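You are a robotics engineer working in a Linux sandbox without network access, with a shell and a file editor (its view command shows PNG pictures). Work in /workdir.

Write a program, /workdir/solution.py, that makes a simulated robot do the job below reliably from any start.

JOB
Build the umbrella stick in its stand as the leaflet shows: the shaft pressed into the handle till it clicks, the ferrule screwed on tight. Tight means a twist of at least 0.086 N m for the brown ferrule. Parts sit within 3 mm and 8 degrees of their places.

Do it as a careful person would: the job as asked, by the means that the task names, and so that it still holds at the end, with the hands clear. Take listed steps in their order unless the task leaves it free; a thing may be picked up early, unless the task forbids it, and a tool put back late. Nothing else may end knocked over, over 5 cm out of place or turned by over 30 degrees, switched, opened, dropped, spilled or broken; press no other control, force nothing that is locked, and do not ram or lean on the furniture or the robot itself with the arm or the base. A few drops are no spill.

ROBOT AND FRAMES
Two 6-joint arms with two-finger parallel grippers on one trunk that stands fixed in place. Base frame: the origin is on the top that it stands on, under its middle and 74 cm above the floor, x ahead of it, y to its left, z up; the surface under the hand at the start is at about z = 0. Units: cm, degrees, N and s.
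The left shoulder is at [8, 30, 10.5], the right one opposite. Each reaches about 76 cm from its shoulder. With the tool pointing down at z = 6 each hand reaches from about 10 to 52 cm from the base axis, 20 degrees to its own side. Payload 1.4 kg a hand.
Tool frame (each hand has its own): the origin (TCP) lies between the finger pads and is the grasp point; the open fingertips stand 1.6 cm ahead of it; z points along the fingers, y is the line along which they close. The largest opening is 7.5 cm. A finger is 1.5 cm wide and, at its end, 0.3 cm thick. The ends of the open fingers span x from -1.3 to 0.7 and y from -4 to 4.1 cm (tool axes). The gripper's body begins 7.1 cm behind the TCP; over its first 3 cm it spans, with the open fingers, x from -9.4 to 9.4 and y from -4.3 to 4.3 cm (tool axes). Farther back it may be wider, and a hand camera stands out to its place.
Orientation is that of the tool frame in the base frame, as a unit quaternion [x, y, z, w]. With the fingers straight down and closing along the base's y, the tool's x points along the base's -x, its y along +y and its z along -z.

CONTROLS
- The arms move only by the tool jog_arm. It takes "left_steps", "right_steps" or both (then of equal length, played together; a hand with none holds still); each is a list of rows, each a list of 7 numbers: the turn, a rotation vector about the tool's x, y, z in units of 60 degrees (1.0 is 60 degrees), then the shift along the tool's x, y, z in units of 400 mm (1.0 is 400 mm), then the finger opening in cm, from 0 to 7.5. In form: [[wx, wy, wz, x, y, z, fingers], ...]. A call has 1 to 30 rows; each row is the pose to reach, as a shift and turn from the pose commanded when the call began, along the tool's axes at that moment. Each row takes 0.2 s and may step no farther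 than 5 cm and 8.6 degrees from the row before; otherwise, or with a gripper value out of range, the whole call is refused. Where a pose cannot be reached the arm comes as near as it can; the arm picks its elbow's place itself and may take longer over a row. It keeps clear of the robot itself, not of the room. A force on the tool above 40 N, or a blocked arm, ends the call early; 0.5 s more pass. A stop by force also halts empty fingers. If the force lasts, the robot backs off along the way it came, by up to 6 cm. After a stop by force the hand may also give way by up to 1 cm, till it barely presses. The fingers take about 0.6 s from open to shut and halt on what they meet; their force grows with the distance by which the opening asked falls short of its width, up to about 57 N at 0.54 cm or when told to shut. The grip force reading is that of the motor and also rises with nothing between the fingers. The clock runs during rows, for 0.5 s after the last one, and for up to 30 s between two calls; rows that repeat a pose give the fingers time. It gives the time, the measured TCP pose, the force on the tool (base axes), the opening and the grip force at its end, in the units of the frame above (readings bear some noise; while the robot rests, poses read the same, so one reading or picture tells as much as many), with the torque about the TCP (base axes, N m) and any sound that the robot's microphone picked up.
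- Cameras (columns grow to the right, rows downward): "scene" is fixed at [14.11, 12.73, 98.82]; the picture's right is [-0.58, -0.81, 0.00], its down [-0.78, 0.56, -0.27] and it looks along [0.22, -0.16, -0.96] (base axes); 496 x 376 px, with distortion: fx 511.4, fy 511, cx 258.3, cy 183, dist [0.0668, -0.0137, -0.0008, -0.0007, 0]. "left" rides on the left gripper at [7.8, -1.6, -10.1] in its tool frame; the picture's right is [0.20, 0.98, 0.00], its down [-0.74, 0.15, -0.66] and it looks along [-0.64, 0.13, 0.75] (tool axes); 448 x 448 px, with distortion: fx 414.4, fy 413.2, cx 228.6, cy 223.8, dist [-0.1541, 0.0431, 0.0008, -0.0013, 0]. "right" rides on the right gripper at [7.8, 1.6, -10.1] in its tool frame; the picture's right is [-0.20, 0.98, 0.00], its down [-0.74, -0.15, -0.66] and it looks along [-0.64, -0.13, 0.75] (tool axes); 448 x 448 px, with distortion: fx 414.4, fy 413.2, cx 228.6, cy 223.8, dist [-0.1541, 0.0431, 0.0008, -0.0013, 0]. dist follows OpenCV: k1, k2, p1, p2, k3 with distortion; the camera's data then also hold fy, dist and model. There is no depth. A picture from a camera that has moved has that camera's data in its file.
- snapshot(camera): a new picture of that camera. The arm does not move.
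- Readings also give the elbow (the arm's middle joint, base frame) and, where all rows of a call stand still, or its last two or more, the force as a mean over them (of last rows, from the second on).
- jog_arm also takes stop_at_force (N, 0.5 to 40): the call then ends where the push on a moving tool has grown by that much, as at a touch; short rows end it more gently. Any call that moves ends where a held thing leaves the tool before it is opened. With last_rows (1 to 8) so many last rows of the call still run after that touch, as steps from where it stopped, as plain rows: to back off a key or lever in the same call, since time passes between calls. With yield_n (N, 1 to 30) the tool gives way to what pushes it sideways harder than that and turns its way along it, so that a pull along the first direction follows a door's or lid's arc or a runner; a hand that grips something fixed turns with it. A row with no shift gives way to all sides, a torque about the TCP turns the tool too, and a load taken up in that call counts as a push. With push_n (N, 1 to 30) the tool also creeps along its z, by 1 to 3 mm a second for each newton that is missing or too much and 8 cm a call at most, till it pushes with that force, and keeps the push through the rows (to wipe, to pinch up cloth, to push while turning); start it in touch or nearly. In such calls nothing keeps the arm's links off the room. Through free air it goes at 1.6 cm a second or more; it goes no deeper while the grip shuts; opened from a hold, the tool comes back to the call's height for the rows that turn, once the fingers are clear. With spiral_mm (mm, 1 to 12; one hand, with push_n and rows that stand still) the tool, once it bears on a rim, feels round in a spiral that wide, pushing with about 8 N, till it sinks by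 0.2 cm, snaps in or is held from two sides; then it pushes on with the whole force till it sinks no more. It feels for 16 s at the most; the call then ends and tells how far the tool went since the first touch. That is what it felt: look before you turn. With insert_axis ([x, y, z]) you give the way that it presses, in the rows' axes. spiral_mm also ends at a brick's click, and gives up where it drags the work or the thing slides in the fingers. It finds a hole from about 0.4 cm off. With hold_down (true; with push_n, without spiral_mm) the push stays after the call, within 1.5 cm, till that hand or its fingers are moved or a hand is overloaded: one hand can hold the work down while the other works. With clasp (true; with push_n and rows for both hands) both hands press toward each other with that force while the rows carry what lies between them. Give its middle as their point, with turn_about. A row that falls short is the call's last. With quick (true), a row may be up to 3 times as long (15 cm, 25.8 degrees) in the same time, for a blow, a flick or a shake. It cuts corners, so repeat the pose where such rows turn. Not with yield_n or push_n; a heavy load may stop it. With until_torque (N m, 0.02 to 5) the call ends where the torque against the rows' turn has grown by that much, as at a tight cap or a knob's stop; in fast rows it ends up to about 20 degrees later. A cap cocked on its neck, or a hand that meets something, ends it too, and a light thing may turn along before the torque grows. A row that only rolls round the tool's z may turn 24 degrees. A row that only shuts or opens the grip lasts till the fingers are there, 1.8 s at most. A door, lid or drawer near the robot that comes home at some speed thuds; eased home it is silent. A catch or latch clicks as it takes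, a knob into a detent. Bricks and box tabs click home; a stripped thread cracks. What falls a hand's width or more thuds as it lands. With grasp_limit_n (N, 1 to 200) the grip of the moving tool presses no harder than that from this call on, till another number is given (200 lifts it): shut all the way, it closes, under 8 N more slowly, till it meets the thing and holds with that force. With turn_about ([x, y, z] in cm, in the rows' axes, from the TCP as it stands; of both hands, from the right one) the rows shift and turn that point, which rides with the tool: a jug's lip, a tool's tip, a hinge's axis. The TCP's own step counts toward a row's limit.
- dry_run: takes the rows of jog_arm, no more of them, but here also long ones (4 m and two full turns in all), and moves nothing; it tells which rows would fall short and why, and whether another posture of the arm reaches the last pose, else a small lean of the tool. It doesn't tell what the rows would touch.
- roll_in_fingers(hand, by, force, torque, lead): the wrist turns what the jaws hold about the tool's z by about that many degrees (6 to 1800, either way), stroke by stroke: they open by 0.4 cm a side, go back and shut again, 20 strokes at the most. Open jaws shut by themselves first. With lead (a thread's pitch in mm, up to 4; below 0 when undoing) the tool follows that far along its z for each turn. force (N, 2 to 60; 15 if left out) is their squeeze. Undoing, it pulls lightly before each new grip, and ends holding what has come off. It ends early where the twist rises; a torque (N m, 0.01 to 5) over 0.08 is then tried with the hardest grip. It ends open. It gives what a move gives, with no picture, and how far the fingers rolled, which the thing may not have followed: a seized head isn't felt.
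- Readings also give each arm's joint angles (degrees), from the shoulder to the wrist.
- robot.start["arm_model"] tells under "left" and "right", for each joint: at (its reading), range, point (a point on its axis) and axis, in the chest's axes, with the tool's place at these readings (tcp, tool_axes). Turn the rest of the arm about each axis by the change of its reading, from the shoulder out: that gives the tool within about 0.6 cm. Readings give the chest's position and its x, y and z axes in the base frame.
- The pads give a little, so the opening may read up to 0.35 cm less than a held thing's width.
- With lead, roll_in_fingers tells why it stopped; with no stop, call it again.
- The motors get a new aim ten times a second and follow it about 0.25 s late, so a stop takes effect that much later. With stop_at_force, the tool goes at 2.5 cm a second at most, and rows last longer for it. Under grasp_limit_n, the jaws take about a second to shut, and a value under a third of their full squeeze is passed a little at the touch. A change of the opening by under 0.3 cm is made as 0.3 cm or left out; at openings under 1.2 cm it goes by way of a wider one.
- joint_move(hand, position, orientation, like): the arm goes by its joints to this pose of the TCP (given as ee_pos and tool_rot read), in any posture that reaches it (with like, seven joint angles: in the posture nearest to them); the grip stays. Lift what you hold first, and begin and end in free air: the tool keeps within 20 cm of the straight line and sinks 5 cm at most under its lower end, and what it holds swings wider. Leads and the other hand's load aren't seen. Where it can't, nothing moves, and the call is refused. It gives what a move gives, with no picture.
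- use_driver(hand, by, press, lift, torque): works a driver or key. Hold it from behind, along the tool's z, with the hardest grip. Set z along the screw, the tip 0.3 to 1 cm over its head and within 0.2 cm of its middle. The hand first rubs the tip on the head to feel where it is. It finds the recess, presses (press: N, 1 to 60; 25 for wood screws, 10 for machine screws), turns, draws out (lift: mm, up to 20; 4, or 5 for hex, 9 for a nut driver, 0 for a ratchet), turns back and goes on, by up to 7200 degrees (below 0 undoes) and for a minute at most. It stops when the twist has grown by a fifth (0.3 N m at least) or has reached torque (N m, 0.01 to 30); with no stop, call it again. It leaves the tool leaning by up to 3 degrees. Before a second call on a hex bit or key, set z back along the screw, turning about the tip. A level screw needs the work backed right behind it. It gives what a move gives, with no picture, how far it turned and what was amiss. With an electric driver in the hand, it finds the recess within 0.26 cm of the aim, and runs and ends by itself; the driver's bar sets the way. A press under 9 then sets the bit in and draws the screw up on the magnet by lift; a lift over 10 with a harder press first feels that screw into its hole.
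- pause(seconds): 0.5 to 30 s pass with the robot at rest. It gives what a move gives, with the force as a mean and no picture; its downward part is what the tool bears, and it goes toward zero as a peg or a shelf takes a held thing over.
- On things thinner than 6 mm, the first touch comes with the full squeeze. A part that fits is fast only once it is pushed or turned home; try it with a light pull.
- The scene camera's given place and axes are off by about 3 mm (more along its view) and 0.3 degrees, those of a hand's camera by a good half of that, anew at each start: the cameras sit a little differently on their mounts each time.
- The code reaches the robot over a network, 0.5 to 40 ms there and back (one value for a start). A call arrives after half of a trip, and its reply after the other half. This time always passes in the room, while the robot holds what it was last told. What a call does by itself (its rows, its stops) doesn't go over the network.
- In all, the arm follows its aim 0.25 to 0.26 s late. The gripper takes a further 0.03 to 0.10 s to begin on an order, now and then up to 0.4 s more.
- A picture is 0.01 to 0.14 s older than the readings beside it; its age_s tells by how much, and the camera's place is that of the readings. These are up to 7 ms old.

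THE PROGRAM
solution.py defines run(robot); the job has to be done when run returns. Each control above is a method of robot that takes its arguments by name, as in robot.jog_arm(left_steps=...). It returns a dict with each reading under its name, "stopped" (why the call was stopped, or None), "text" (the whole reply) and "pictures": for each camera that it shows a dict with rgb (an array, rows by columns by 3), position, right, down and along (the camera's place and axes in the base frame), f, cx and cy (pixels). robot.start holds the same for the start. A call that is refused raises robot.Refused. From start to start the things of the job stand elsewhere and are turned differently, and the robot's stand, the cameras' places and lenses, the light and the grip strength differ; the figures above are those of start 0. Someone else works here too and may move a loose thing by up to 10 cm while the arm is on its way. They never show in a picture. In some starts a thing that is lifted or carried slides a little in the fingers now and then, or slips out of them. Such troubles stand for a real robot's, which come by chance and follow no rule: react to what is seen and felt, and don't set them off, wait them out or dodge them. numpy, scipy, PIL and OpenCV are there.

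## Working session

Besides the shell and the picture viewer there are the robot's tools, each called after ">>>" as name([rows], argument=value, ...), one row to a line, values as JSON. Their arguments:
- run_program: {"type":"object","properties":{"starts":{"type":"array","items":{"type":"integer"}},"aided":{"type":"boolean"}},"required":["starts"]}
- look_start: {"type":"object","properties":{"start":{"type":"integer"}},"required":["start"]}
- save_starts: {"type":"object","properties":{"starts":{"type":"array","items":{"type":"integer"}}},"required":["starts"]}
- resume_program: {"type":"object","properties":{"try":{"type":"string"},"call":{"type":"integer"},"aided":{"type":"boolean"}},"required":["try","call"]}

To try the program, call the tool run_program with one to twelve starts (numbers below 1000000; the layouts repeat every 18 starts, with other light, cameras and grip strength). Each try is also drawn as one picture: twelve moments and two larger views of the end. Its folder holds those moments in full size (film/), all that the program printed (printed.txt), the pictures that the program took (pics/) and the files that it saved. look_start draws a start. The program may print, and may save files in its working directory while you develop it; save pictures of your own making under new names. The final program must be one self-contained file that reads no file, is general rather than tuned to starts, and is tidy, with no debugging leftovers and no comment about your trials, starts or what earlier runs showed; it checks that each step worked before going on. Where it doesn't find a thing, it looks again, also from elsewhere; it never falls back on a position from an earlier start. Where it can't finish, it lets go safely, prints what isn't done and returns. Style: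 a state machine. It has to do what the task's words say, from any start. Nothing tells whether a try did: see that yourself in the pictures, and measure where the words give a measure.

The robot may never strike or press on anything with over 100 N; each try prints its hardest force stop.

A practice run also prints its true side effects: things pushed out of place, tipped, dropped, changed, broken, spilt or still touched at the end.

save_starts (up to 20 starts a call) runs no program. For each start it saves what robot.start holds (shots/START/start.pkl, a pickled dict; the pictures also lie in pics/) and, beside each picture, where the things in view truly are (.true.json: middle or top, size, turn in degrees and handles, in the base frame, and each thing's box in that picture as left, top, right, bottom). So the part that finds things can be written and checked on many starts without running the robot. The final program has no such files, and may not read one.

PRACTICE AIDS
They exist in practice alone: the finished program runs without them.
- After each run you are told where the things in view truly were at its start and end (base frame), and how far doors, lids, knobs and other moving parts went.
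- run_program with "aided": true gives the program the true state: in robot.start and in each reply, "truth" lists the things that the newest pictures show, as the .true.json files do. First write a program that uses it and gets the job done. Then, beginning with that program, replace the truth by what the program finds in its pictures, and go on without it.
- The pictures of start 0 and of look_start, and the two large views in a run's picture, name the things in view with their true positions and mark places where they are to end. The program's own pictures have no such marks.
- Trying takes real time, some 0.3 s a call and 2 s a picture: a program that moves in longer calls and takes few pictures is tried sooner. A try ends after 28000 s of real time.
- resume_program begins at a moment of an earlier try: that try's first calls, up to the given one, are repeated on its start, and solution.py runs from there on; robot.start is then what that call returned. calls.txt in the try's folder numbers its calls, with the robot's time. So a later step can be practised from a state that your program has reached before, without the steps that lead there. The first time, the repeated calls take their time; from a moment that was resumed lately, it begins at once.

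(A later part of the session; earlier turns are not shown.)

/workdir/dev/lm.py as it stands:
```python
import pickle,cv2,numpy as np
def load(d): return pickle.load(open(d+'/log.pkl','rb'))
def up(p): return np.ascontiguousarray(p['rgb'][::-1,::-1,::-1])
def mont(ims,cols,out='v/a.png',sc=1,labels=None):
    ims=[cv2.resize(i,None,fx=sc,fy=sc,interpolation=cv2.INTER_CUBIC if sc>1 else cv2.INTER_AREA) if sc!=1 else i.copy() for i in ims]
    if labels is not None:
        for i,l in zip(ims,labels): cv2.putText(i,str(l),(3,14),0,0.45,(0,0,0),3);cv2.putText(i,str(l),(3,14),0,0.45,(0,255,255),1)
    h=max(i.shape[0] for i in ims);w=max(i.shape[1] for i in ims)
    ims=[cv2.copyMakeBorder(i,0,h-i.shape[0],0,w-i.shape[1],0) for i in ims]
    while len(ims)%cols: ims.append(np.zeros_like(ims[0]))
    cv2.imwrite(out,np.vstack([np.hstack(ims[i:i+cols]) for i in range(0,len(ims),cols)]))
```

```bash
cd /workdir && cat src/i_job.py | sed -n 1,520p
```

```text
# ---------------------------------------------------------------------------------- the job

State = enum.Enum("State", "WAKE SURVEY NEXT FIND PICK SET_ASIDE SEAT INSERT PRESS THREAD SCREW CHECK REGRIP "
                           "RECOVER FINISH")
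MOUNTING = {"handle": State.SEAT, "shaft": State.INSERT}
FASTENING = {"shaft": State.PRESS, "ferrule": State.SCREW}
SEEN = collections.defaultdict(lambda: 0.43, ferrule=0.35)       # score from which a part counts as seen on the stand
TIGHT = 0.086               # N m that the ferrule needs
SURPLUS = 0.07              # N m by which the measured twists of the last strokes have to pass that in all
HANDLE_PLAY = 8             # degrees by which screwing turns the handle in its socket
PATIENCE = 11               # troubles that are put up with for one part


class Job:
    """The state machine. Each state is the method of its name and returns the state that follows."""

    def __init__(self, robot):
        self.rig = Rig(robot)
        self.bench = Bench(self.rig)
        self.planner = Planner(self.rig, self.bench)
        self.todo, self.name = list(PARTS), None
        self.arm, self.direct = self.rig.right, True
        self.target = None
        self.at_stand = self.joined = self.fastened = False
        self.troubles, self.set_asides, self.cramped = (collections.Counter() for _ in range(3))
        self.unseen, self.doubts = set(), []

    def work(self, state=State.WAKE):
        while state is not None:
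            self.rig.log("==", state.name, self.name)  #DBG
            self.rig.tag = f"{state.name} {self.name}"  #DBG
            if hasattr(self.rig, "calls"): _checkpoint(self, state)  #DBG
            if STOP_AFTER and STOP_AFTER == (state.name, self.name): return  #DBG
            try:
                state = getattr(self, state.name.lower())()
            except Exception as trouble:
                self.rig.log("TROUBLE", trouble, "" if isinstance(trouble, Trouble) else __import__("traceback").format_exc())  #DBG
                print(f"{(self.name or 'survey').capitalize()}: {trouble}.")
                self.troubles[self.name] += 1
                state = State.RECOVER if self.troubles[self.name] <= PATIENCE else State.FINISH

    # -- getting to know the table

    def wake(self):
        """Lifts both hands straight up, clear of what may stand near them, and finds the stand and the boards."""
        self.rig.reset()
        self.bench.things.clear()
        first = self.bench.scene()
        for arm in self.rig.arms:
            x, y, z = arm.tool[:3, 3]
            path = [arm.chain.motors(pose([x, y, h], leaning(0, np.interp(h, [13, 16, 25], [0, 14, 40]))), -3)
                    for h in np.linspace(z + 1, 25, 12)]
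            if z < 20 and lean_of(arm.tool) < 10:
                self.rig.follow(arm, [q for q in path if q is not None], 1.5)
                self.rig.regain(arm)
        self.rig.obstacles["shaft"] = [prism(pose([35, 0, 0]), (20, 34), top=18.6)]
        self.bench.overview(first)
        self.bench.find_fixtures(thorough=bool(self.troubles))
        return State.SURVEY

    def survey(self):
        """Calibrates the arms and finds every part."""
        bench = self.bench
        bench.calibrate(0.4 - 0.03 * self.troubles[None])
        tour = list(bench.views)
        if not bench.find_holder():
            raise Trouble("the shaft is not to be seen")
        for name in SEARCH_ORDER:
            bench.search(name, tour)
        bench.find_clutter()
        return State.NEXT

    def next(self):
        """Chooses the next part; first comes any that lies so that the stick would bar the way to it."""
        if not self.todo:
            return State.FINISH
        self.name, self.direct = self.todo[0], True
        self.at_stand = self.joined = self.fastened = False
        for name in self.todo[2:] if "shaft" in self.todo else ():
            thing = self.bench.things.get(name)
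            if thing and tilt_of(thing) > 20 and not self.set_asides[name] and not self.planner.will_be_free(thing):
                self.set_asides[name] += 1
                if self.planner.grasp(thing, False):
                    self.name, self.direct = name, False
                    break
        return State.PICK if self.name in self.bench.things else State.FIND

    def find(self):
        """Looks for a part that is not where it was: from above first, then with the hands' cameras."""
        bench, name = self.bench, self.name
        bench.overview()
        bench.follow_boards()
        bench.forget(name)
        if name == "shaft" and bench.find_holder() or bench.search(name):
            self.direct = name == self.todo[0]
            bench.find_clutter()
            return State.PICK
        if name not in self.unseen:
            raise Trouble("it is not to be seen")
        return self.take_on_trust()

    # -- taking a part and putting it down

    def glance(self, view, thing, reach):
        """Corrects a resting part's bearing from one picture. Returns whether the picture shows it."""
        screens = self.bench.screens(thing.name, middle_of(thing))
        before, camera, tilt = thing.place, view.pose, 1.0 if tilt_of(thing) > 3 else 1e-3
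        score = [locate([view], thing, (span, span, span), screens)[0] for span in (reach, 0.25)][-1]
        self.rig.log("wall", right_wall([view], thing)) if thing.name in ("spring", "sleeve") else None  #DBG
        score *= right_wall([view], thing) ** 2
        fit([view], {thing: [1e-3, 1e-3, 1e-3, tilt, tilt, 3], view: [1e-3, 1e-3, 1e-3, 0.4, 0.4, 0.4]}, screens)
        shift = carry(camera @ inverse(view.pose), middle_of(thing)) - carry(before, thing.shape.middle)
        shift -= unit(middle_of(thing) - view.eye) * (shift @ unit(middle_of(thing) - view.eye))
        self.rig.log("glance", _record("glance", [view], [thing]), round(score, 2), shift, turn_of(thing.place[:3, :3] @ before[:3, :3].T), _truth(self.rig, thing.name))  #DBG
        thing.place = moved(thing.place, carry(before, thing.shape.middle) + shift - middle_of(thing))
        return score > 0.14

    def make_room(self, thing):
        """Turns to the nearest loose neighbour of a part that no hand can get at."""
        near = [(norm(middle_of(other) - middle_of(thing)), name) for name, other in self.bench.things.items()
                if name in self.todo and name not in (thing.name, "shaft", *DISCS) and self.set_asides[name] < 2]
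        for distance, name in sorted(near):
            if distance < 12 and self.planner.grasp(self.bench.things[name], False):
                self.set_asides[name] += 1
                self.name, self.direct = name, False
                return State.PICK
        self.bench.forget(thing.name)
        self.cramped[thing.name] += 1
        raise Trouble("no hand can get at it")

    def pick(self):
        """Takes the part: so that it can be mounted if that can be done, or else so as to set it aside."""
        rig, name = self.rig, self.name
        thing, part = self.bench.things[name], PARTS[name]
        least, self.at_stand = max(0.1 - 0.2 * self.cramped[name], -0.5), self.bench.is_mounted(thing)
        rig.leeway = min(0.6 * self.cramped[name], 1.8)
        grasp = self.planner.grasp(thing, self.direct, least)
        if grasp is None and self.direct:
            grasp, self.direct = self.planner.grasp(thing, False, least), False
        if grasp is None:
            return self.make_room(thing)
        arm = self.arm = grasp.arm
        rig.log("grasp", arm.hand, self.direct, grasp.approach, "lean %.0f world %.0f az %.0f open %.1f" % (lean_of(grasp.hold), lean_of(thing.place @ grasp.hold), azimuth_of(thing.place @ grasp.hold), grasp.opening), thing.place[:3, 3])  #DBG
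        self.bench.park(rig.other(arm))
        rig.set_grip(arm, grasp.approach)
        rig.travel(arm, arm.chain.motors(moved(thing.place @ grasp.hold, grasp.rise), 0.5))
        expected, views = middle_of(thing), []
        for share, reach in ((0.7, 0.6), (0.35, 0.5)):
            rig.slide(arm, moved(thing.place @ grasp.hold, share * grasp.rise), 0.8)
            views.append(rig.snapshot(arm))
            if not (self.glance(views[-1], thing, reach) and norm(middle_of(thing) - expected) < 1.3 or self.at_stand):
                self.bench.misses[name].append(expected)
                raise Trouble("it is not where it was seen")
            if arm.grip > grasp.opening:
                rig.set_grip(arm, grasp.opening)
        if name in CAPSIZING and self.troubles[name] and not self.at_stand and is_other_way_up(views, thing):
            thing.place = moved(thing.place, UP * (expected - middle_of(thing))) @ turning_over(thing)
            rig.draw(arm, grasp.rise, 0.8)
            return self.pick_again()
        goal = thing.place @ grasp.hold
        rig.slide(arm, goal, 0.5)
        rig.settle(arm, goal, TIP, (0.12, 0.12, 1.5, 2.0), tries=8)
        if self.bench.lies_flat(thing):
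            self.sink(0.45, arm.tool[:3, 3])
        rig.squeeze(arm, part.squeeze)
        rig.log("gripped", arm.opening, STATES[-1][1][arm.hand][4])  #DBG
        if abs(arm.opening - part.width + 0.05) > 0.3:
            raise Trouble("the fingers did not close on it")
        held = arm.load = Thing(name, inverse(arm.tool) @ thing.place, arm)
        axis = held.place[:3, 2]
        held.place = moved(held.place, rotation=swing(axis, axis * [1, 0, 1]), about=carry(held.place, UP * part.grip))
        held.place[1, 3] = 0
        self.bench.forget(name)
        self.unseen.discard(name)
        rig.draw(arm, LIFT[name] * UP, 0.6)
        view = rig.snapshot(arm)  #DBG
        rig.log("lifted", _record("lifted", [view], [held]), arm.opening, round(locate([view], held.at(held.place), (0.4, 0.2, 0.4))[0], 2), _truth(rig, name))  #DBG
        self.check_hold()
        return MOUNTING.get(name, State.THREAD) if self.direct else State.SET_ASIDE

    def pick_again(self):
        self.troubles[self.name] += 1
        self.direct = self.name == self.todo[0]
        return State.PICK if self.troubles[self.name] <= PATIENCE else State.FINISH

    def check_hold(self):
        if self.arm.opening < max(PARTS[self.name].width - 0.9, 0.35):
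            self.arm.load = None
            raise Trouble("it slipped out of the fingers")

    def let_go(self, spare=1.4):
        """Opens the fingers and draws the hand away: backward from the stand, upward from the table."""
        rig, arm = self.rig, self.arm
        rig.set_grip(arm, min(OPEN, PARTS[self.name].width + spare))
        arm.load, tool = None, arm.tool
        rig.draw(arm, backward(tool) if self.at_stand else 4.5 * UP - 2 * tool[:3, 2], 0.8)

    def put_down(self):
        """Sets the held part on a free spot of the table, and returns that spot."""
        rig, arm = self.rig, self.arm
        place = self.planner.resting_place(arm)
        goal = release_pose(arm.load, place)
        rig.log("resting place", place[:3, 3], place[:3, 2], lean_of(goal))  #DBG
        self.bench.park(rig.other(arm))
        self.bench.mind_clutter(place[:3, 3])
        rig.travel(arm, arm.chain.motors(moved(goal, 6 * UP), 0.5))
        self.at_stand = False
        self.check_hold()
        rig.slide(arm, moved(goal, 0.8 * UP), 0.6)
        rig.slide(arm, moved(goal, -0.2 * UP), 0.3, learn=False)
        self.let_go()
        self.bench.note(self.name, Thing(self.name, place))
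        return middle_of(self.bench.things[self.name])

    def set_aside(self):
        """Puts the part where it is easier to take, and looks at how it has come to rest."""
        bench, name = self.bench, self.name
        self.set_asides[name] += 1
        if self.set_asides[name] > PATIENCE:
            return State.FINISH
        point = self.put_down()
        bench.views, bench.tried = [], []
        score, thing = bench.verify(name, point, True)
        if score < LIKENESS[name]:
            raise Trouble("it did not stay where it was put")
        bench.note(name, thing)
        return State.NEXT

    # -- bringing a part to the stand

    def mounted(self, *more):
        """The things that are in the stand, and some more, each where it belongs."""
        stand = self.bench.things["stand"].place
        return [Thing(name, stand @ pose(UP * part.seat))
                for name, part in PARTS.items() if name not in self.todo or name in more]

    def built(self):
        """What the next part goes into or onto, as one thing with the stand's frame."""
        stand, names = self.bench.things["stand"], [thing.name for thing in self.mounted()]
        names = [name for name in names[1:] if name != "spring"] or names
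        lofts = [loft + UP * PARTS[name].seat for name in names for loft in SHAPES[name].lofts]
        return Thing("stand", stand.place, shape=Shape(*(lofts or stand.shape.lofts)))

    def foot(self):
        return (self.arm.tool @ self.arm.load.place)[:3, 3]

    def height(self):
        """How high the held part's foot is in the stand."""
        return carry(inverse(self.target.place), self.foot())[2]

    def mate(self, level, offset=(0, 0, 0)):
        """The tool pose that has the held part in line with the target, its foot at a level."""
        held, target = self.arm.load, self.target.place
        now = (self.arm.tool @ held.place)[:3, :3]
        rotation = swing(now[:, 2], target[:3, 2]) @ now
        if self.name == "handle":
            rotation = spin(2, wrap(heading(target[:3, 0]) - heading(rotation[:, 0]), 90)) @ rotation
        return pose(carry(target, UP * level) + offset, rotation) @ inverse(held.place)

    def bring(self):
        """Carries the part over the stand, and sets the other hand's camera to watch it meet its target."""
        rig, arm, helper, level = self.rig, self.arm, self.rig.other(self.arm), MOUTHS[self.name]
        self.target, hold = self.built(), inverse(arm.load.place)
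        self.bench.mind_clutter(self.target.place[:3, 3])
        stances = (self.planner.stance(arm, self.name, hold, caution) for caution in (1.0, 0.4))
        stance = next((stance for stance in stances if stance is not None), None)
        if stance is None:
            self.direct = False
            raise Trouble("it sits in the fingers so that it cannot be brought to the stand")
        rig.travel(arm, arm.chain.motors(moved(stance, UP * (level + HOVER[self.name])) @ hold, 0.5))
        self.check_hold()
        self.at_stand = True
        working = arm.chain.motors(moved(stance, UP * level) @ hold, 0.5)
        bearing, point = azimuth_of(stance @ hold) - 90 * arm.chain.side, stance[:3, 3] + UP * (level + 0.5)
        helper.grip = OPEN
        rig.travel(helper, self.bench.vantage(helper, point, bearing, 50 if level > 10 else 38, 20, working)[1])
        for gap in np.arange(HOVER[self.name] - 1.6, 0, -2.3):
            self.measure(0.8)
            rig.slide(arm, self.mate(level + gap), 0.5)

    def measure(self, reach=0.3):
        """Finds the held part and its target in both hands' pictures."""
        rig, held, target = self.rig, self.arm.load, self.target
        self.check_hold()
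        views = [rig.snapshot(self.arm), rig.snapshot(rig.other(self.arm))]
        before = held.place, target.place  #DBG
        target.shape.middle = UP * self.height()
        score = track(views, held, target, reach)
        rig.log("measure", _record("measure", views, [held, target]), round(score, 2), "held", held.place[:3, 3] - before[0][:3, 3], turn_of(held.place[:3, :3] @ before[0][:3, :3].T)[1].round(1), "target", carry(target.place, UP * self.height()) - carry(before[1], UP * self.height()), (target.place[:2, 2] * 57.3).round(1),  #DBG
                "rel", carry(inverse(target.place), self.foot()), "tilt %.1f" % angle_between((self.arm.tool @ held.place)[:3, 2], target.place[:3, 2]), _truth(rig, held.name))  #DBG
        if score < 0.12:
            raise Trouble("it is not to be seen in the fingers")
        if norm((target.place - self.bench.things["stand"].place) @ [*target.shape.middle, 1]) > 1.6:
            raise Trouble("the cameras lost sight of the stick")

    def course(self, point):
        """How a point of the hand moves for each cm that it rises by the shoulder alone."""
        way = self.arm.chain.twists(self.arm.links, point)[:3, 1]
        return way / way[2]

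    def line_up(self, level, gap, play, offset):
        """Brings the foot to a gap over a level, so that sinking by the shoulder alone takes it into its target.

        A part that will not go there rests on something, and is lifted for a better look.
        """
        arm = self.arm
        within = np.array([play, 0.6 * gap, 1.3, 1.5 if self.name == "handle" else 10])
        for attempt in range(5):
            self.measure(0.6 if attempt == 0 else 0.3)
            course, foot = self.course(self.foot()), arm.load.place[:3, 3]
            goal = self.mate(level, offset + gap * course)
            if self.rig.settle(arm, goal, foot, within * (1.3 + 0.15 * attempt), course, 0) <= 1:
                return
            if self.rig.settle(arm, goal, foot, within, course, 8) > 7:
                self.rig.slide(arm, moved(arm.tool, 1.8 * UP), 0.4, learn=False)

    def sink(self, depth, point):
        """Lowers a point of the hand by the shoulder alone, which moves it straighter than all joints together do."""
        arm = self.arm
        q = arm.q  #DBG
        aims, slope = np.tile(arm.q + arm.rest, (6, 1)), arm.chain.twists(arm.links, point)[2, 1]
        aims[:, 1] = arm.q[1] + arm.lag[1, 1] - depth / slope * np.array([0.3, 0.55, 0.8, 1, 1, 1])
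        self.rig.send(arm, aims)
        self.rig.log("sank", round(depth, 2), "dq", arm.q - q, arm.force)  #DBG

    def enter(self, level, play):
        """Gets the part's foot past an edge at a level; when it catches, lifts it and aims anew, a little beside."""
        for attempt in range(6):
            offset = 0.5 * play * min(attempt, 4) * spin(2, 137 * attempt)[:, 0]
            self.line_up(level, 0.45 if self.name in ("shaft", "spring") else 0.33, play, offset)
            upright = self.target.place
            self.sink(self.height() - level + 0.85, self.foot())
            self.measure(0.8)
            height, beside = self.height(), norm(carry(inverse(self.target.place), self.foot())[:2])
            self.target.place = upright
            self.rig.log("enter", attempt, "depth %.2f beside %.2f" % (level - height, beside))  #DBG
            if height < level - 0.35 and (beside < 0.33 or self.joined):
                self.joined = True
                return True
            self.rig.slide(self.arm, self.mate(level + 0.55), 0.3, learn=False)
        return False

    def lower(self, level):
        """Leads the part down along its target step by step; where it binds, tries again a little beside."""
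        rig, binds = self.rig, 0
        while self.height() > level + 0.35 and binds < 4:
            start, upright = self.height(), self.target.place
            goal = max(level, start - (1.2 if binds else 1.8))
            rig.slide(self.arm, self.mate(goal), 0.4, learn=False)
            rig.log("lowered", "%.2f for %.2f" % (self.height(), goal), carry(inverse(upright), self.foot())[:2])  #DBG
            if self.height() > goal + min(0.6, 0.6 * (start - goal)):
                binds += 1
                self.measure(0.8)
                self.joined = self.height() < MOUTHS[self.name] - 0.6
                self.target.place = upright
                if not self.joined:
                    raise Trouble("it catches at the very start")
                relieved = self.mate(self.height() + 0.3, 0.12 * spin(2, 137 * binds)[:, 0])
                rig.slide(self.arm, relieved, 0.3, learn=False)
                rig.settle(self.arm, relieved, self.arm.load.place[:3, 3], (0.1, 0.2, 1.3, 3.0), tries=5)

    # -- mounting

    def seat(self):
        """Sets the handle into the stand's socket."""
        self.bring()
        if not self.enter(SOCKET_RIM, 0.08):
            raise Trouble("it does not go into the socket")
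        self.lower(PARTS["handle"].seat - 0.1)
        self.let_go()
        return State.CHECK

    def insert(self):
        """Stands the shaft in the handle's hole."""
        self.bring()
        if not self.enter(HANDLE_TOP, 0.05):
            raise Trouble("it does not go into the handle")
        self.lower(PARTS["shaft"].seat + 0.1)
        self.rig.set_grip(self.arm, 3.0)
        self.arm.load = None
        return State.PRESS

    def press(self):
        """Takes the shaft higher up with the hand nearly upright, and presses it straight down till it clicks."""
        rig, arm, base = self.rig, self.arm, self.target.place[:3, 3]
        azimuth = heading(base - arm.chain.base)
        tools = [pose(base + UP * z - leaning(azimuth, lean) @ (0, 0, 0.3), leaning(azimuth, lean))
                 for z, lean in ((12.3, 55), (14.8, 40), (14.8, 28), (14.0, 15))]
        for tool in tools[:-1]:
            rig.slide(arm, tool, 1.0)
        rig.heard = ""
        for strongest in (24, 30, 36):
            rig.slide(arm, tools[-1], 1.0)
            rig.settle(arm, tools[-1], within=(0.12, 0.3, 1.0, 3.0), tries=5)
            rig.squeeze(arm, 200)
            if arm.opening < 0.4:
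                raise Trouble("it does not stand in the handle")
            q, top = arm.q, arm.tool[2, 3]
            per_newton = -deg(arm.chain.twists(arm.links, base + 5 * UP)[2]) / 100 / STIFFNESS
            for force in np.linspace(6, strongest, 6):
                aim = q + arm.rest + per_newton * force
                rig.send(arm, [(arm.aim + aim) / 2, aim, aim])
                rig.log("press", force, (top - arm.tool[2, 3]).round(2), arm.force)  #DBG
                if rig.clicked() or arm.tool[2, 3] < top - 1.0:
                    break
            rig.send(arm, np.linspace(arm.aim, arm.q + arm.rest, 5)[1:])
            rig.set_grip(arm, 3.0)
            if rig.clicked():
                break
        else:
            self.doubts.append("the shaft gave no click")
        self.fastened = True
        for tool in tools[-2:0:-1]:
            rig.slide(arm, tool, 1.0)
        self.let_go(2.2)
        return State.CHECK

    def thread(self):
        """Puts a part over the shaft's tip and leads it down as far as the hand can follow."""
        part = PARTS[self.name]
        self.bring()
        if not self.enter(SHAFT_TIP, 0.05 if part.seat > SHAFT_STEP else 0.07):
            raise Trouble("it does not go over the tip")
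        if self.name == "ferrule":
            self.rig.set_grip(self.arm, 3.8)
            self.arm.load = None
            return State.SCREW
        if part.seat < SHAFT_STEP:
            self.lower(SHAFT_STEP + 0.6)
        if part.seat > SHAFT_STEP or self.enter(SHAFT_STEP, 0.04):
            room = 7.1 / max(np.cos(rad(lean_of(self.arm.tool))), 0.1)
            self.lower(max(part.seat + 0.8, SHAFT_TIP - room - part.grip, 10.0))
        self.let_go()
        return State.CHECK

    def swing_round(self, azimuth, speed, sink=0.0):
        """Swings the hand about the stick's axis, to an azimuth that counts from the line to its shoulder."""
        arm, centre = self.arm, carry(self.target.place, UP * (PARTS["ferrule"].seat + 0.1 - sink))
        radial = heading(centre - arm.chain.base)
        now = wrap(azimuth_of(arm.tool) - radial)
        path = [arm.chain.motors(pose(centre) @ hold_on("ferrule", radial + a, 40), 0)
                for a in np.linspace(now, azimuth, int(abs(azimuth - now) / 5) + 2)[1:]]
        if any(q is None for q in path):
            raise Trouble("the hand cannot swing round the stick")
        self.rig.follow(arm, path, speed, learn=False)
        return arm.torque[2] + np.cross(arm.tool[:3, 3] - centre, arm.force)[2] / 100

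    def stroke(self, squeeze, stops=(10, -10, -30, -45)):
        """Turns the ferrule on by a quarter, unless it slips in the fingers. Returns the mean torque at some stops."""
        self.swing_round(45, 4.0)
        self.rig.squeeze(self.arm, squeeze)
        if self.arm.opening < 1.0:
            self.joined = False
            raise Trouble("it is not on the tip")
        torques = [self.swing_round(azimuth, 3.0, 0.35) for azimuth in stops]
        self.rig.snapshot(self.arm) if len(stops) > 1 else None  #DBG
        self.rig.log("stroke", squeeze, np.array(torques), np.mean(torques).round(3), STATES[-1][1][self.arm.hand][4], _truth(self.rig, "ferrule"), _truth(self.rig, "shaft"))  #DBG
        self.rig.set_grip(self.arm, 3.8)
        return np.mean(torques)

    def screw(self):
        """Screws the ferrule on. The fingers limit the torque; the twist is what they bear beyond free running."""
        rig, arm = self.rig, self.arm
        self.bench.park(rig.other(arm))
        foot = carry(self.target.place, UP * (PARTS["ferrule"].seat + 0.4))
        rig.slide(arm, pose(foot) @ hold_on("ferrule", azimuth_of(arm.tool), 40))
        for _ in range(9):
            self.stroke(8, [-45])
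        free = np.mean([self.stroke(8) for _ in range(4)])
        squeeze, twists, surplus = 36, [0.0], 0.0
        while surplus < SURPLUS and len(twists) < 24:
            twists.append(self.stroke(squeeze) - free)
            surplus = max(0.0, surplus + twists[-1] - TIGHT)
            if min(twists[-2:]) > 0.05 and np.mean(twists[-2:]) < TIGHT + SURPLUS / 5:
                squeeze = min(squeeze + 5, 66)
        print(f"Ferrule: twist {max(twists[-2:]):.2f} N m.")
        rig.log("twists", np.array(twists))  #DBG
        if surplus < SURPLUS:
            self.doubts.append("the ferrule did not come tight")
        self.fastened = True
        self.square_handle()
        rig.snapshot(arm), rig.log("turned back", _truth(rig, "ferrule"), _truth(rig, "shaft"))  #DBG
        self.let_go()
        return State.CHECK

    def square_handle(self):
        """Turns the whole stick back, with a light grip, by the handle's play in the socket."""
        self.swing_round(-HANDLE_PLAY, 4.0)
        self.rig.squeeze(self.arm, 12)
        self.swing_round(0, 0.8, 0.4)

    # -- checking and recovering

    def seen_on_stand(self, views, level):
        """How clearly the best of some pictures shows the part on the stand's axis, its foot at a level."""
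        scores = [0.0]
        for view in views:
            stick = self.built()
            thing = Thing(self.name, stick.place @ pose(UP * level))
            stick.shape.middle = UP * level + thing.shape.middle
            locate([view], stick, (0.8, 0.8, 0.3), [thing], edge_chart)
            edges, colour = (locate([view], thing.at(stick.place @ pose(UP * level)), (0.25,) * 3, [stick], charting)[0]
                             for charting in (edge_chart, colour_chart))
            scores.append(edges * colour ** 0.25)
        self.rig.log("on stand", round(level, 2), np.array(scores[1:]), _record("check", views, [thing, stick]), _truth(self.rig, self.name), _truth(self.rig, "handle"))  #DBG
        return max(scores)

    def check(self):
        """Looks whether the part has reached its seat; one that hangs higher up is taken off and put on again."""
        bench, name, seat = self.bench, self.name, PARTS[self.name].seat
        stand, threaded, self.joined = bench.things["stand"].place, self.joined and name not in MOUNTING, False
        views, bench.views, bench.tried = [self.rig.snapshot(arm) for arm in self.rig.arms], [], []
        self.rig.obstacles["stick"] = [p for thing in self.mounted(name) for p in footprint(thing)]
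        seated = self.seen_on_stand(views, seat)
        for _ in range(3):
            if seated < SEEN[name] and bench.look(carry(stand, UP * seat + SHAPES[name].middle), 24, 35):
                seated = max(seated, self.seen_on_stand(bench.views[-1:], seat))
        if seated >= SEEN[name]:
```

```bash
cd /workdir && sed -n 520,600p src/i_job.py; grep -n "def track" -A48 src/f_find.py | cut -c1-160
```

```text
        if seated >= SEEN[name]:
            return State.REGRIP if name in FASTENING and not self.fastened else self.tick_off()
        if self.fastened:
            return self.take_on_trust()
        lowest = seat + 0.6 if name in MOUNTING else max(seat + 0.6, SHAFT_STEP)
        score, level = max((self.seen_on_stand(views + bench.views, level), level)
                           for level in np.arange(lowest, MOUTHS[name] + 0.3, 0.5))
        if score > (max(seated + 0.08, 0.3) if threaded else SEEN[name]):
            bench.note(name, Thing(name, stand @ pose(UP * level)))
            return self.pick_again()
        self.unseen.add(name)
        raise Trouble("it is not to be seen on the stand")

    def take_on_trust(self):
        self.doubts.append(f"the {self.name} was let go on the stick but not seen there")
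        return self.tick_off()

    def tick_off(self):
        self.todo.remove(self.name)
        self.bench.forget(self.name)
        return State.NEXT

    def regrip(self):
        """Brings the open fingers back round a part that stands in its place but is not yet fast."""
        rig, arm = self.rig, self.arm
        foot = carry(self.target.place, UP * (PARTS[self.name].seat + 0.4))
        tool = pose(foot) @ hold_on(self.name, heading(foot - arm.chain.base), 55 if self.name == "shaft" else 40)
        self.bench.park(rig.other(arm))
        rig.set_grip(arm, 3.8)
        rig.travel(arm, arm.chain.motors(moved(tool, backward(tool)), 0.5))
        rig.slide(arm, tool)
        self.joined = True
        return FASTENING[self.name]

    def recover(self):
        """Gets the hand free after a trouble, and chooses how to go on."""
        arm = self.arm
        if self.name is None:
            for arm in self.rig.arms:
                self.bench.park(arm)
            return State.WAKE
        if arm.load is not None:
            self.check_hold()
        self.bench.park(self.rig.other(arm))
        if arm.load is None or self.joined:
            self.let_go()
            return State.CHECK if self.at_stand and self.name not in self.unseen else State.FIND
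        self.rig.draw(arm, 2 * UP, 0.5)
        again = self.direct and (self.troubles[self.name] % 2 or self.name in ("shaft", *DISCS))
        return MOUNTING.get(self.name, State.THREAD) if again else State.SET_ASIDE

    def finish(self):
        """Lets go of whatever is held, takes the hands away, and says what is not done."""
        steps = [self.let_go if self.joined else self.put_down] * (self.arm.load is not None)
        steps += [functools.partial(self.rig.set_grip, self.arm, OPEN)] * (self.arm.grip < 1)
        for step in steps + [functools.partial(self.bench.park, arm) for arm in self.rig.arms]:
            try:
                step()
            except Exception as trouble:
                print(f"Clearing the hands: {trouble}.")
        undone = [f"the {name} is not on the stick" for name in self.todo] + self.doubts
        print(f"Not done: {'; '.join(undone)}." if undone else "The umbrella stick is built.")


def run(robot):
    # DBG-BEGIN
    try:
        if RESUME:
            job, state = _resume(robot, RESUME)
            return job.work(state)
        return Job(robot).work()
    finally:
        _dump(robot)
    # DBG-END
    Job(robot).work()
179:def track(views, held, target, reach):
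180-    """Finds a held part, which may have slid or turned in the fingers, and its target in two hands' pictures.
181-
182-    Returns how clearly they show the part.
183-    """
184-    align(views[1], held.holder.hand)
185-    locate(views, target, (reach, reach, 0.3), [held], edge_chart)
186-    charting, options = colour_chart if held.name == "spring" else edge_chart, []
187-    slides, step = [(1.1, 0, 0.06), (1.0, 0, 0.3), (0.92, 0, 1.0)], np.clip(30 / held.shape.height, 2.5, 7.5)
188-    for weight, tilt, span in slides + [(0.88, count * step, 1.0) for count in (-1, 1, -2, 2, -3, 3)]:
189-        if tilt and (held.name == "spring" or max(option[0] for option in options) > SURE + 0.05):
190-            break
191-        option = held.at(moved(held.place, rotation=spin(1, tilt), about=np.zeros(3)))
192-        score = locate(views, option, (span, min(span, 0.12), span), [target], charting)[0]
193-        if span > 0.3:
194-            score = locate(views, option, (0.3, 0.12, 0.3), [target], charting)[0]
195-        options.append((weight * score, tilt, option.place))
196-    score, tilt, held.place = max(options, key=lambda option: option[0])
197-    turning = 3.0 if tilt else 0.3 if held.name == "spring" else 1.0
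198-    doubts = {held: [0.12, 0.05, 0.12, 0.5, turning, 1.0], target: [0.15, 0.15, 0.1, 0.4, 0.4, 1.0],
199-              views[1]: 2 * VIEW_DOUBT}
200-    for _ in range(3):
201-        fit(views, doubts, spreads=(2.0, 1.4, 1.0, 0.8))
202-        if not (held.name == "shaft" and find_foot(views, held, [target]) or find_anew(views, target, [held])):
203-            break
204-    return score
205-
206-
207-def is_tall(name):
208-    return SHAPES[name].height > 1.5 * SHAPES[name].radius
209-
210-
211-def tilt_of(thing):
212-    return angle_between(thing.place[:3, 2], UP)
213-
214-
215-def middle_of(thing):
216-    return carry(thing.place, thing.shape.middle)
217-
218-
219-def turning_over(thing):
220-    return pose(2 * thing.shape.middle, spin(0, 180))
221-
222-
223-def is_other_way_up(views, thing):
224-    """Whether a part's edges fit some pictures clearly better when it is turned over."""
225-    gain = 0.0
226-    for view, (sign, place) in itertools.product(views, ((-1, thing.place), (1, thing.place @ turning_over(thing)))):
227-        option = thing.at(place)
```

```bash
cd /workdir && d=$(ls -d runs/040_start450); grep -n "== INSERT" $d/log.txt | head; awk '/== INSERT/{c++} c==1' $d/log.txt | grep -E "measure|enter|TROUBLE|==" | cut -c1-220 | head -24
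```

```text
56:[121 256s] == INSERT shaft
113:[229 338s] == INSERT shaft
[121 256s] == INSERT shaft
[125 264s] measure 11 0.71 held [-0.02  0.01 -0.11] 0.3 target [ 0.16 -0.22 -0.15] [-0.1  0.2] rel [-0.36  0.03 10.79] tilt 1.0 <35.0 4.4 19.5 t1 y-99>
[128 267s] measure 12 0.7 held [-0.08 -0.02  0.13] -1.5 target [ 0.51 -0.52  0.28] [-0.2  0.3] rel [-0.53  0.67  8.86] tilt 0.8 <35.2 4.4 17.8 t1 y-99>
[131 269s] measure 13 0.72 held [-0.05 -0.02  0.09] -0.0 target [ 0.19  0.   -0.15] [-0.5  0.7] rel [-0.32  0.1   6.89] tilt 0.3 <35.6 3.9 15.7 t2 y-99>
[135 271s] measure 14 0.71 held [-0.15  0.   -0.17] 0.2 target [-0.1   0.08  0.17] [-0.6  0.8] rel [ 0.04 -0.13  6.71] tilt 0.7 <36.0 3.8 15.4 t2 y-99>
[141 275s] measure 15 0.79 held [-0.   -0.01  0.07] -0.1 target [ 0.11  0.01 -0.06] [-0.3  0.6] rel [-0.07  0.02  6.78] tilt 0.4 <35.8 3.9 15.5 t2 y-99>
[147 280s] measure 16 0.75 held [ 0.04  0.01 -0.05] 0.3 target [-0.04 -0.02  0.02] [-0.1  0.6] rel [0.02 0.03 6.84] tilt 0.3 <35.9 3.9 15.6 t2 y-99>
[150 282s] measure 17 0.75 held [ 0.02 -0.    0.03] -0.3 target [-0.73  0.85 -0.14] [0.6 0.7] rel [ 1.02 -0.54  6.41] tilt 0.9 <36.2 4.3 15.2 t2 y-99>
[150 282s] enter 0 depth -0.01 beside 1.16
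[153 284s] measure 18 0.75 held [-0.05 -0.   -0.03] 0.1 target [-0.03 -0.06 -0.03] [-0.2  0.4] rel [-0.07  0.08  6.52] tilt 0.9 <35.9 4.0 15.2 t2 y-99>
[157 286s] measure 19 0.79 held [ 0.03  0.   -0.05] 0.2 target [-0.1  -0.    0.05] [-0.3  0.6] rel [ 0.1  -0.01  6.8 ] tilt 0.7 <36.1 3.8 15.6 t2 y-99>
[161 288s] measure 20 0.79 held [-0.    0.01 -0.04] 0.0 target [ 0.07 -0.08 -0.03] [-0.3  0.6] rel [-0.1   0.08  6.81] tilt 0.6 <35.8 4.0 15.5 t2 y-98>
[165 290s] measure 21 0.79 held [0. 0. 0.] 0.0 target [ 0.06 -0.03 -0.01] [-0.1  0.5] rel [-0.07  0.05  6.82] tilt 0.7 <35.9 3.9 15.5 t2 y-98>
[168 292s] measure 22 0.77 held [ 0.03 -0.    0.12] -0.3 target [ 0.11  0.1  -0.17] [0.2 0.9] rel [0.06 0.19 6.46] tilt 0.2 <36.1 4.2 15.2 t2 y-98>
[168 292s] enter 1 depth -0.06 beside 0.20
[171 294s] measure 23 0.74 held [-0.03  0.01 -0.16] 0.4 target [-0.04 -0.    0.04] [-0.   0.5] rel [-0.13 -0.02  6.75] tilt 0.7 <35.8 3.9 15.5 t2 y-98>
[176 298s] measure 24 0.77 held [ 0.02 -0.    0.01] -0.2 target [-0.09 -0.02 -0.02] [-0.   0.5] rel [0.09 0.   6.79] tilt 0.3 <36.0 3.7 15.5 t2 y-98>
[181 301s] measure 25 0.75 held [ 0.01  0.   -0.02] 0.1 target [ 0.05 -0.08 -0.03] [-0.2  0.7] rel [-0.05  0.    6.84] tilt 0.7 <35.9 3.8 15.6 t2 y-98>
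[185 303s] measure 26 0.74 held [-0.05 -0.01  0.09] -1.0 target [-0.    0.13 -0.24] [-0.1  0.8] rel [ 0.08 -0.1   7.07] tilt 0.7 <36.1 3.7 15.6 t2 y-99>
[189 305s] measure 27 0.76 held [ 0.04  0.01 -0.06] 1.1 target [-0.03 -0.02  0.22] [0.  0.8] rel [-0.05 -0.05  6.55] tilt 0.8 <36.0 3.8 15.2 t3 y-98>
[192 307s] measure 28 0.77 held [-0.03 -0.01  0.14] -0.3 target [ 0.21  0.21 -0.08] [0.8 1.5] rel [0.05 0.07 6.47] tilt 0.9 <36.2 4.0 15.2 t2 y-98>
[192 307s] enter 2 depth -0.07 beside 0.09
[195 309s] measure 29 0.74 held [ 0.01  0.01 -0.08] 0.2 target [0.04 0.04 0.02] [0.1 0.8] rel [-0.06 -0.06  6.68] tilt 0.5 <36.0 3.7 15.4 t2 y-98>
[199 311s] measure 30 0.78 held [ 0.    0.   -0.02] 0.0 target [ 0.1  -0.09  0.  ] [-0.   0.9] rel [-0.04  0.11  6.8 ] tilt 0.4 <36.0 3.9 15.5 t2 y-98>
```

```bash
cd /workdir && cat dev/fits.py | head -40; grep -n "def find_anew" -A22 src/f_find.py; grep -n "def locate" -A40 src/f_find.py | head -70; sed -n 36,57p runs/040_start450/log.txt | cut -c1-220
```

```text
"""fits.py RUN i j k ... [-n] : overlays of recorded fits"""
exec(open('/workdir/dev/env.py').read())
def fit_views(V,X,i):
    label,vs,ts,*sh=X['fits'][i];out=[];sh=sh[0] if sh else [None]*9
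    for k,p,tools in vs:
        v=V[k];v.pose=p.copy();v.tools={h:t.copy() for h,t in tools.items()};v.tint=v.rec['tint'];out.append(v)
    return label,out,[Thing(n,p.copy(),ARMS.get(h),l and Shape(*l)) for (n,p,h),l in zip(ts,sh)]
if __name__=='__main__':
    a=sys.argv[1:];dots='-n' not in a;full='-f' in a
    half=float(a[a.index('-h')+1]) if '-h' in a else None
    if half: i=a.index('-h');a=a[:i]+a[i+2:]
    a=[x for x in a if x[0]!='-'];s,V,X=load_run(a[0]);ims=[];L=[]
    for i in map(int,a[1:]):
        label,vs,ts=fit_views(V,X,i)
        for v in vs:
            c=v.eye+20*v.pose[:3,2] if full else (ts[0].seen_at(v)[:3,3] if half else None)
            ims.append(overlay(v,ts,420,c,224 if full else half,dots=dots));L.append(f'{i} {label} {v.hand} v{v.index}')
    mont(ims,4,labels=L)
169:def find_anew(views, thing, screens):
170-    """Moves a thing that fits some picture badly to a clearly better place nearby. Returns whether there is one."""
171-    scores = [locate([view], thing.at(thing.place), (0.05, 0.05, 0.05), screens, edge_chart) for view in views]
172-    scores, other = [score for score, used in scores if used] or [1.0], thing.at(thing.place)
173-    if min(scores) < 0.5 and locate(views, other, (0.9, 0.9, 0.3), screens, edge_chart)[0] > np.mean(scores) + 0.06:
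174-        thing.place = other.place
175-        return True
176-    return False
177-
178-
179-def track(views, held, target, reach):
180-    """Finds a held part, which may have slid or turned in the fingers, and its target in two hands' pictures.
181-
182-    Returns how clearly they show the part.
183-    """
184-    align(views[1], held.holder.hand)
185-    locate(views, target, (reach, reach, 0.3), [held], edge_chart)
186-    charting, options = colour_chart if held.name == "spring" else edge_chart, []
187-    slides, step = [(1.1, 0, 0.06), (1.0, 0, 0.3), (0.92, 0, 1.0)], np.clip(30 / held.shape.height, 2.5, 7.5)
188-    for weight, tilt, span in slides + [(0.88, count * step, 1.0) for count in (-1, 1, -2, 2, -3, 3)]:
189-        if tilt and (held.name == "spring" or max(option[0] for option in options) > SURE + 0.05):
190-            break
191-        option = held.at(moved(held.place, rotation=spin(1, tilt), about=np.zeros(3)))
118:def locate(views, thing, reach, screens=(), charting=colour_chart):
119-    """Shifts a thing, by up to `reach` along each axis, to where the pictures show it best.
120-
121-    Returns its score there, from 0 to 1, and the views that had it in sight.
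122-    """
123-    pitch, most = (0.04, 22) if charting is edge_chart else (0.06, 14 if min(reach) else 24)
124-    counts = [0 if r == 0 else int(np.clip(r / pitch, 3, most)) for r in reach]
125-    grid = np.stack(np.meshgrid(*[np.linspace(-1, 1, 2 * n + 1) for n in counts]), -1).reshape(-1, 3)
126-    scores, used = np.zeros(len(grid)), []
127-    for view in views:
128-        middle = carry(thing.seen_at(view), thing.shape.middle)
129-        if (middle - view.eye) @ view.pose[:3, 2] < 5:
130-            continue
131-        shifts = view.project(middle + grid * reach @ thing.frame(view)[:3, :3].T) - view.project(middle)
132-        chart, step = charting(view, thing, abs(shifts).max(), screens) or (None, None)
133-        if chart is not None:
134-            scores += sample(chart.astype(np.float32), shifts / step + len(chart) // 2)
135-            used.append(view)
136-    if not used:
137-        return 0.0, used
138-    best = np.argmax(scores * (1 - 0.06 * np.sum((grid * np.sign(reach)) ** 2, 1)))
139-    thing.place = moved(thing.place, grid[best] * reach)
140-    return scores[best] / len(used), used
141-
142-
143-def align(view, hand):
144-    """Shifts a watching camera so that it shows the fingers of the other hand where they are."""
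145-    tool, opening = view.tools[hand], view.openings.pop(hand)
146-    fingers = Thing("fingers", tool, shape=Shape(*finger_lofts(opening, 0.0, FINGER[2:])))
147-    if locate([view], fingers, (1.2, 1.2, 1.2), charting=joint_chart)[0] > 0.25:
148-        locate([view], fingers, (0.16, 0.16, 0.16), charting=edge_chart)
149-        view.correct(np.r_[(tool - fingers.place)[:3, 3], 0, 0, 0])
150-    view.openings[hand] = opening
151-
152-
153-def find_foot(views, rod, screens):
154-    """Slides a held rod, which can only have sunk, to where its sides are seen to end. Returns whether it did."""
155-    sunk = carry(inverse(rod.place), TIP)[2] - PARTS[rod.name].grip
156-    levels, evidence = np.arange(int(20 * max(sunk + 0.5, 0)), -90, -1) * 0.05, 0
157-    for view in views:
158-        axis = carry(rod.seen_at(view), np.outer(levels, UP))
[85 198s] gripped 2.95 22.7
[87 202s] lifted 2 2.95 0.61 <47.7 10.2 7.3 t1 y-24>
[87 202s] == SEAT handle
[91 211s] measure 3 0.72 held [-0.03  0.01 -0.11] -0.3 target [ 0.14 -0.03 -0.05] [-0.3  0.2] rel [-0.27  0.12  5.48] tilt 0.4 <34.6 4.6 8.2 t0 y0>
[94 214s] measure 4 0.65 held [ 0.07 -0.03 -0.08] 0.0 target [-0.03  0.01 -0.04] [-0.4  0.1] rel [-0.18 -0.12  3.81] tilt 0.3 <34.8 4.4 6.5 t0 y-2>
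[94 214s] settle 0 2.4
[97 216s] measure 5 0.62 held [-0.04  0.02  0.05] -0.1 target [ 0.03 -0.   -0.02] [-0.5 -0. ] rel [ 0.01 -0.    3.5 ] tilt 0.2 <34.9 4.5 6.2 t0 y0>
[98 218s] sank 1.1 dq [-0.02  1.5   0.08 -0.22 -0.08 -0.03] [-1.1  1.8  1.2]
[100 218s] measure 6 0.71 held [ 0.09 -0.02 -0.09] 0.3 target [-0.07 -0.    0.05] [-0.4 -0.1] rel [-0.13  0.08  2.54] tilt 1.6 <34.9 4.5 5.3 t1 y0>
[100 218s] enter 0 depth 0.71 beside 0.15
[101 221s] lowered 0.93 for 0.80 [ 0.01 -0.03]
[103 226s] == CHECK handle
[105 226s] on stand 0.8 [0.59 0.61] 7 <35.0 4.5 3.6 t0 y-1> <35.0 4.5 3.6 t0 y-1>
[105 226s] == NEXT handle
[105 226s] == PICK shaft
[105 226s] grasp right True 7.5 lean 57 world 57 az 60 open 2.5 [38.28 23.84  0.9 ]
[110 239s] glance 8 0.54 [ 0.06 -0.03 -0.22] [-0.    0.   -2.01] <39.0 23.0 9.7 t0 y-92>
[113 242s] glance 9 0.49 [-0.02  0.02 -0.03] [-0.  -0.  -0.8] <39.0 23.0 9.7 t0 y-92>
[119 250s] gripped 0.67 57.3
[121 256s] lifted 10 0.67 0.56 <39.0 23.1 17.0 t2 y-92>
[121 256s] == INSERT shaft
[125 264s] measure 11 0.71 held [-0.02  0.01 -0.11] 0.3 target [ 0.16 -0.22 -0.15] [-0.1  0.2] rel [-0.36  0.03 10.79] tilt 1.0 <35.0 4.4 19.5 t1 y-99>
```

```bash
cd /workdir && OMP_NUM_THREADS=1 python dev/fits.py runs/040_start450 11 12 13 16 17 18 -f 2>&1 | tail -3
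```

```text
                                        ~~~~~~~~^^^^^^
  File "<string>", line 30, in load_run
IndexError: list index out of range
```

View /workdir/v/a.png

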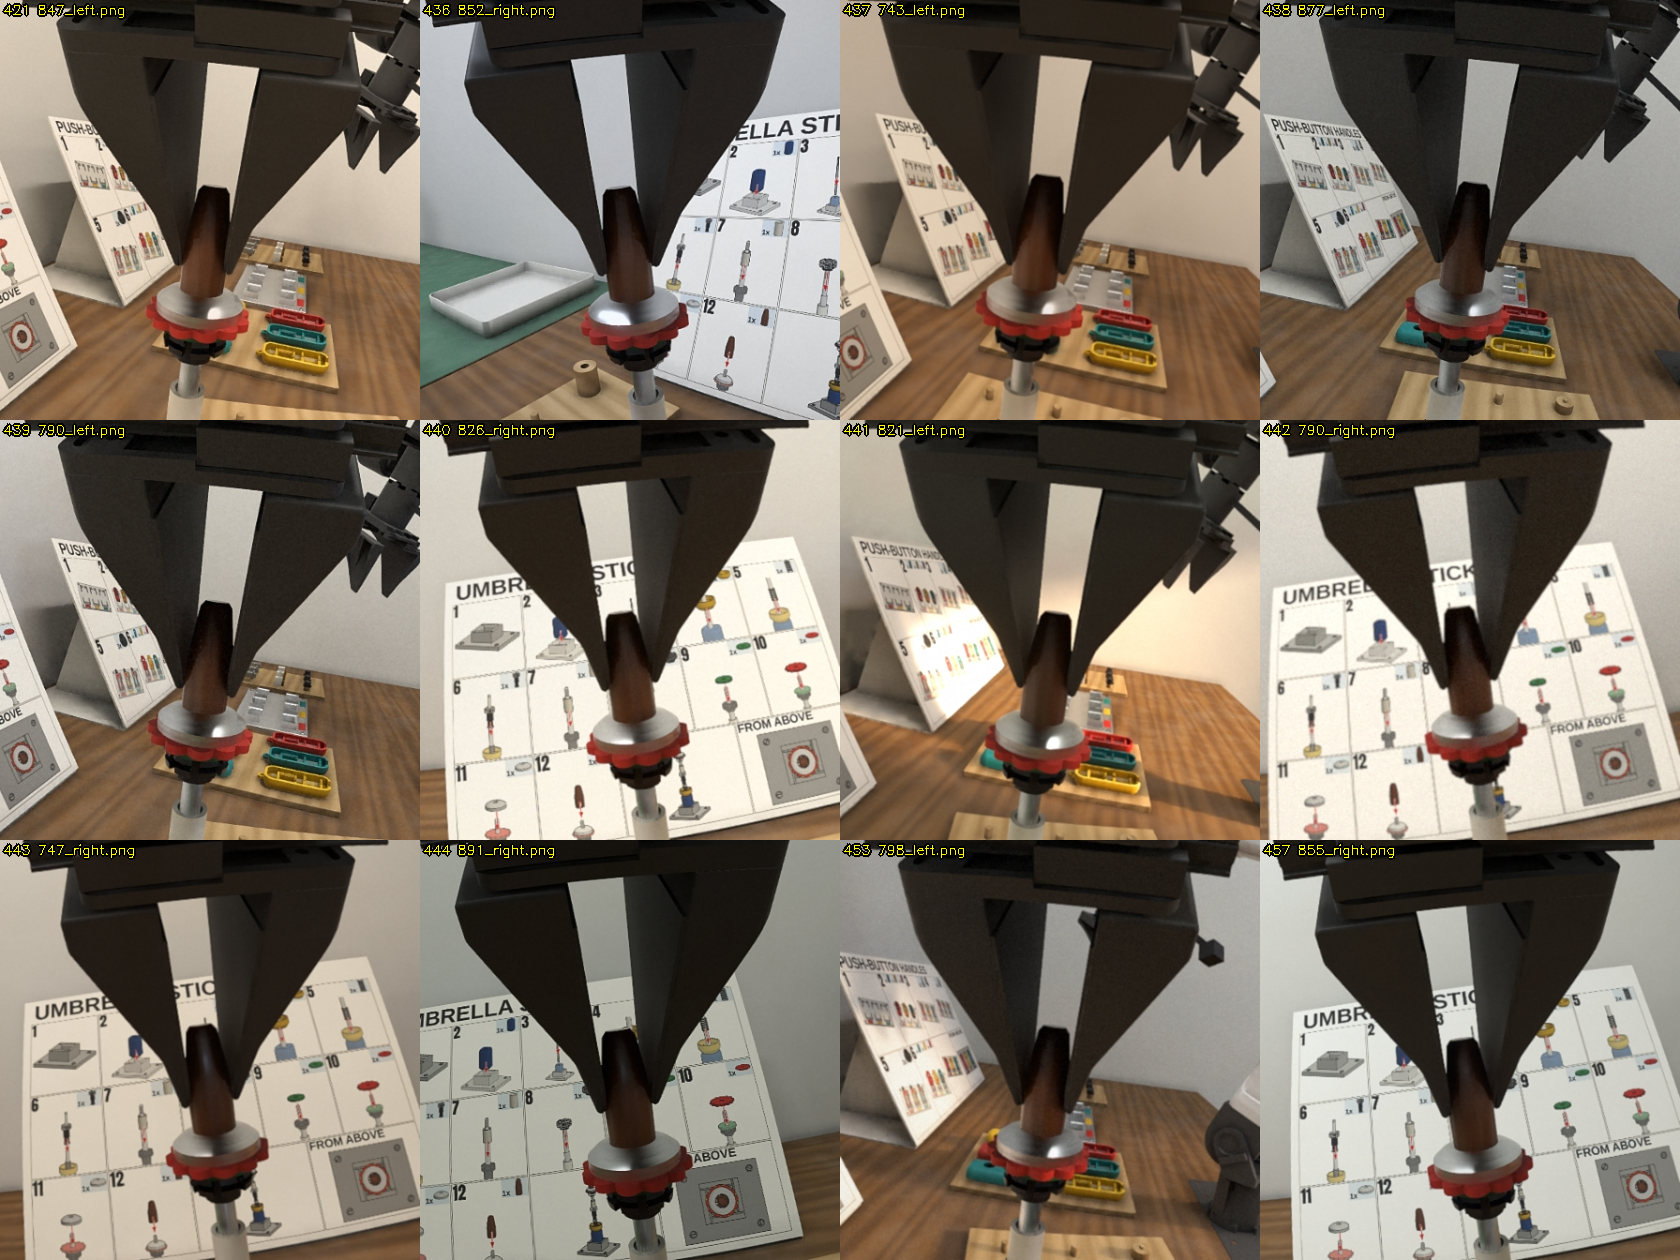

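```bash
cd /workdir && sed -n 26,34p dev/env.py | cut -c1-200; OMP_NUM_THREADS=1 python dev/fits.py 040_start450 11 12 13 16 17 18 -f 2>&1 | tail -3
```

```text
      for P,p,n,rim in C:
        for a,r in zip(p*k+M[:,2],rim): cv2.circle(im,tuple((a*16).astype(int)),16,(0,255,0) if r else (255,0,255),-1,cv2.LINE_AA,4)
    return im
def load_run(d):
    d=glob.glob(f'/workdir/runs/{d}*')[0] if not d.startswith('/') else d
    start,V,extra=pickle.load(open(d+'/views.pkl','rb'));out=[]
    for i,r in enumerate(V):
        v=View(dict(r['pic'],rgb=cv2.imdecode(r['jpg'],1)));v.given=v.pose.copy();v.pose=r['pose'].copy();v.tag=r['tag'];v.hand=r['hand'];v.arms=r['arms'];v.index=i;v.call=r['call'];v.rec=r
        v.tools={h:a['tool'].copy() for h,a in r['arms'].items()};v.openings={h:a['opening'] for h,a in r['arms'].items()};v.arm=ARMS.get(v.hand)
```

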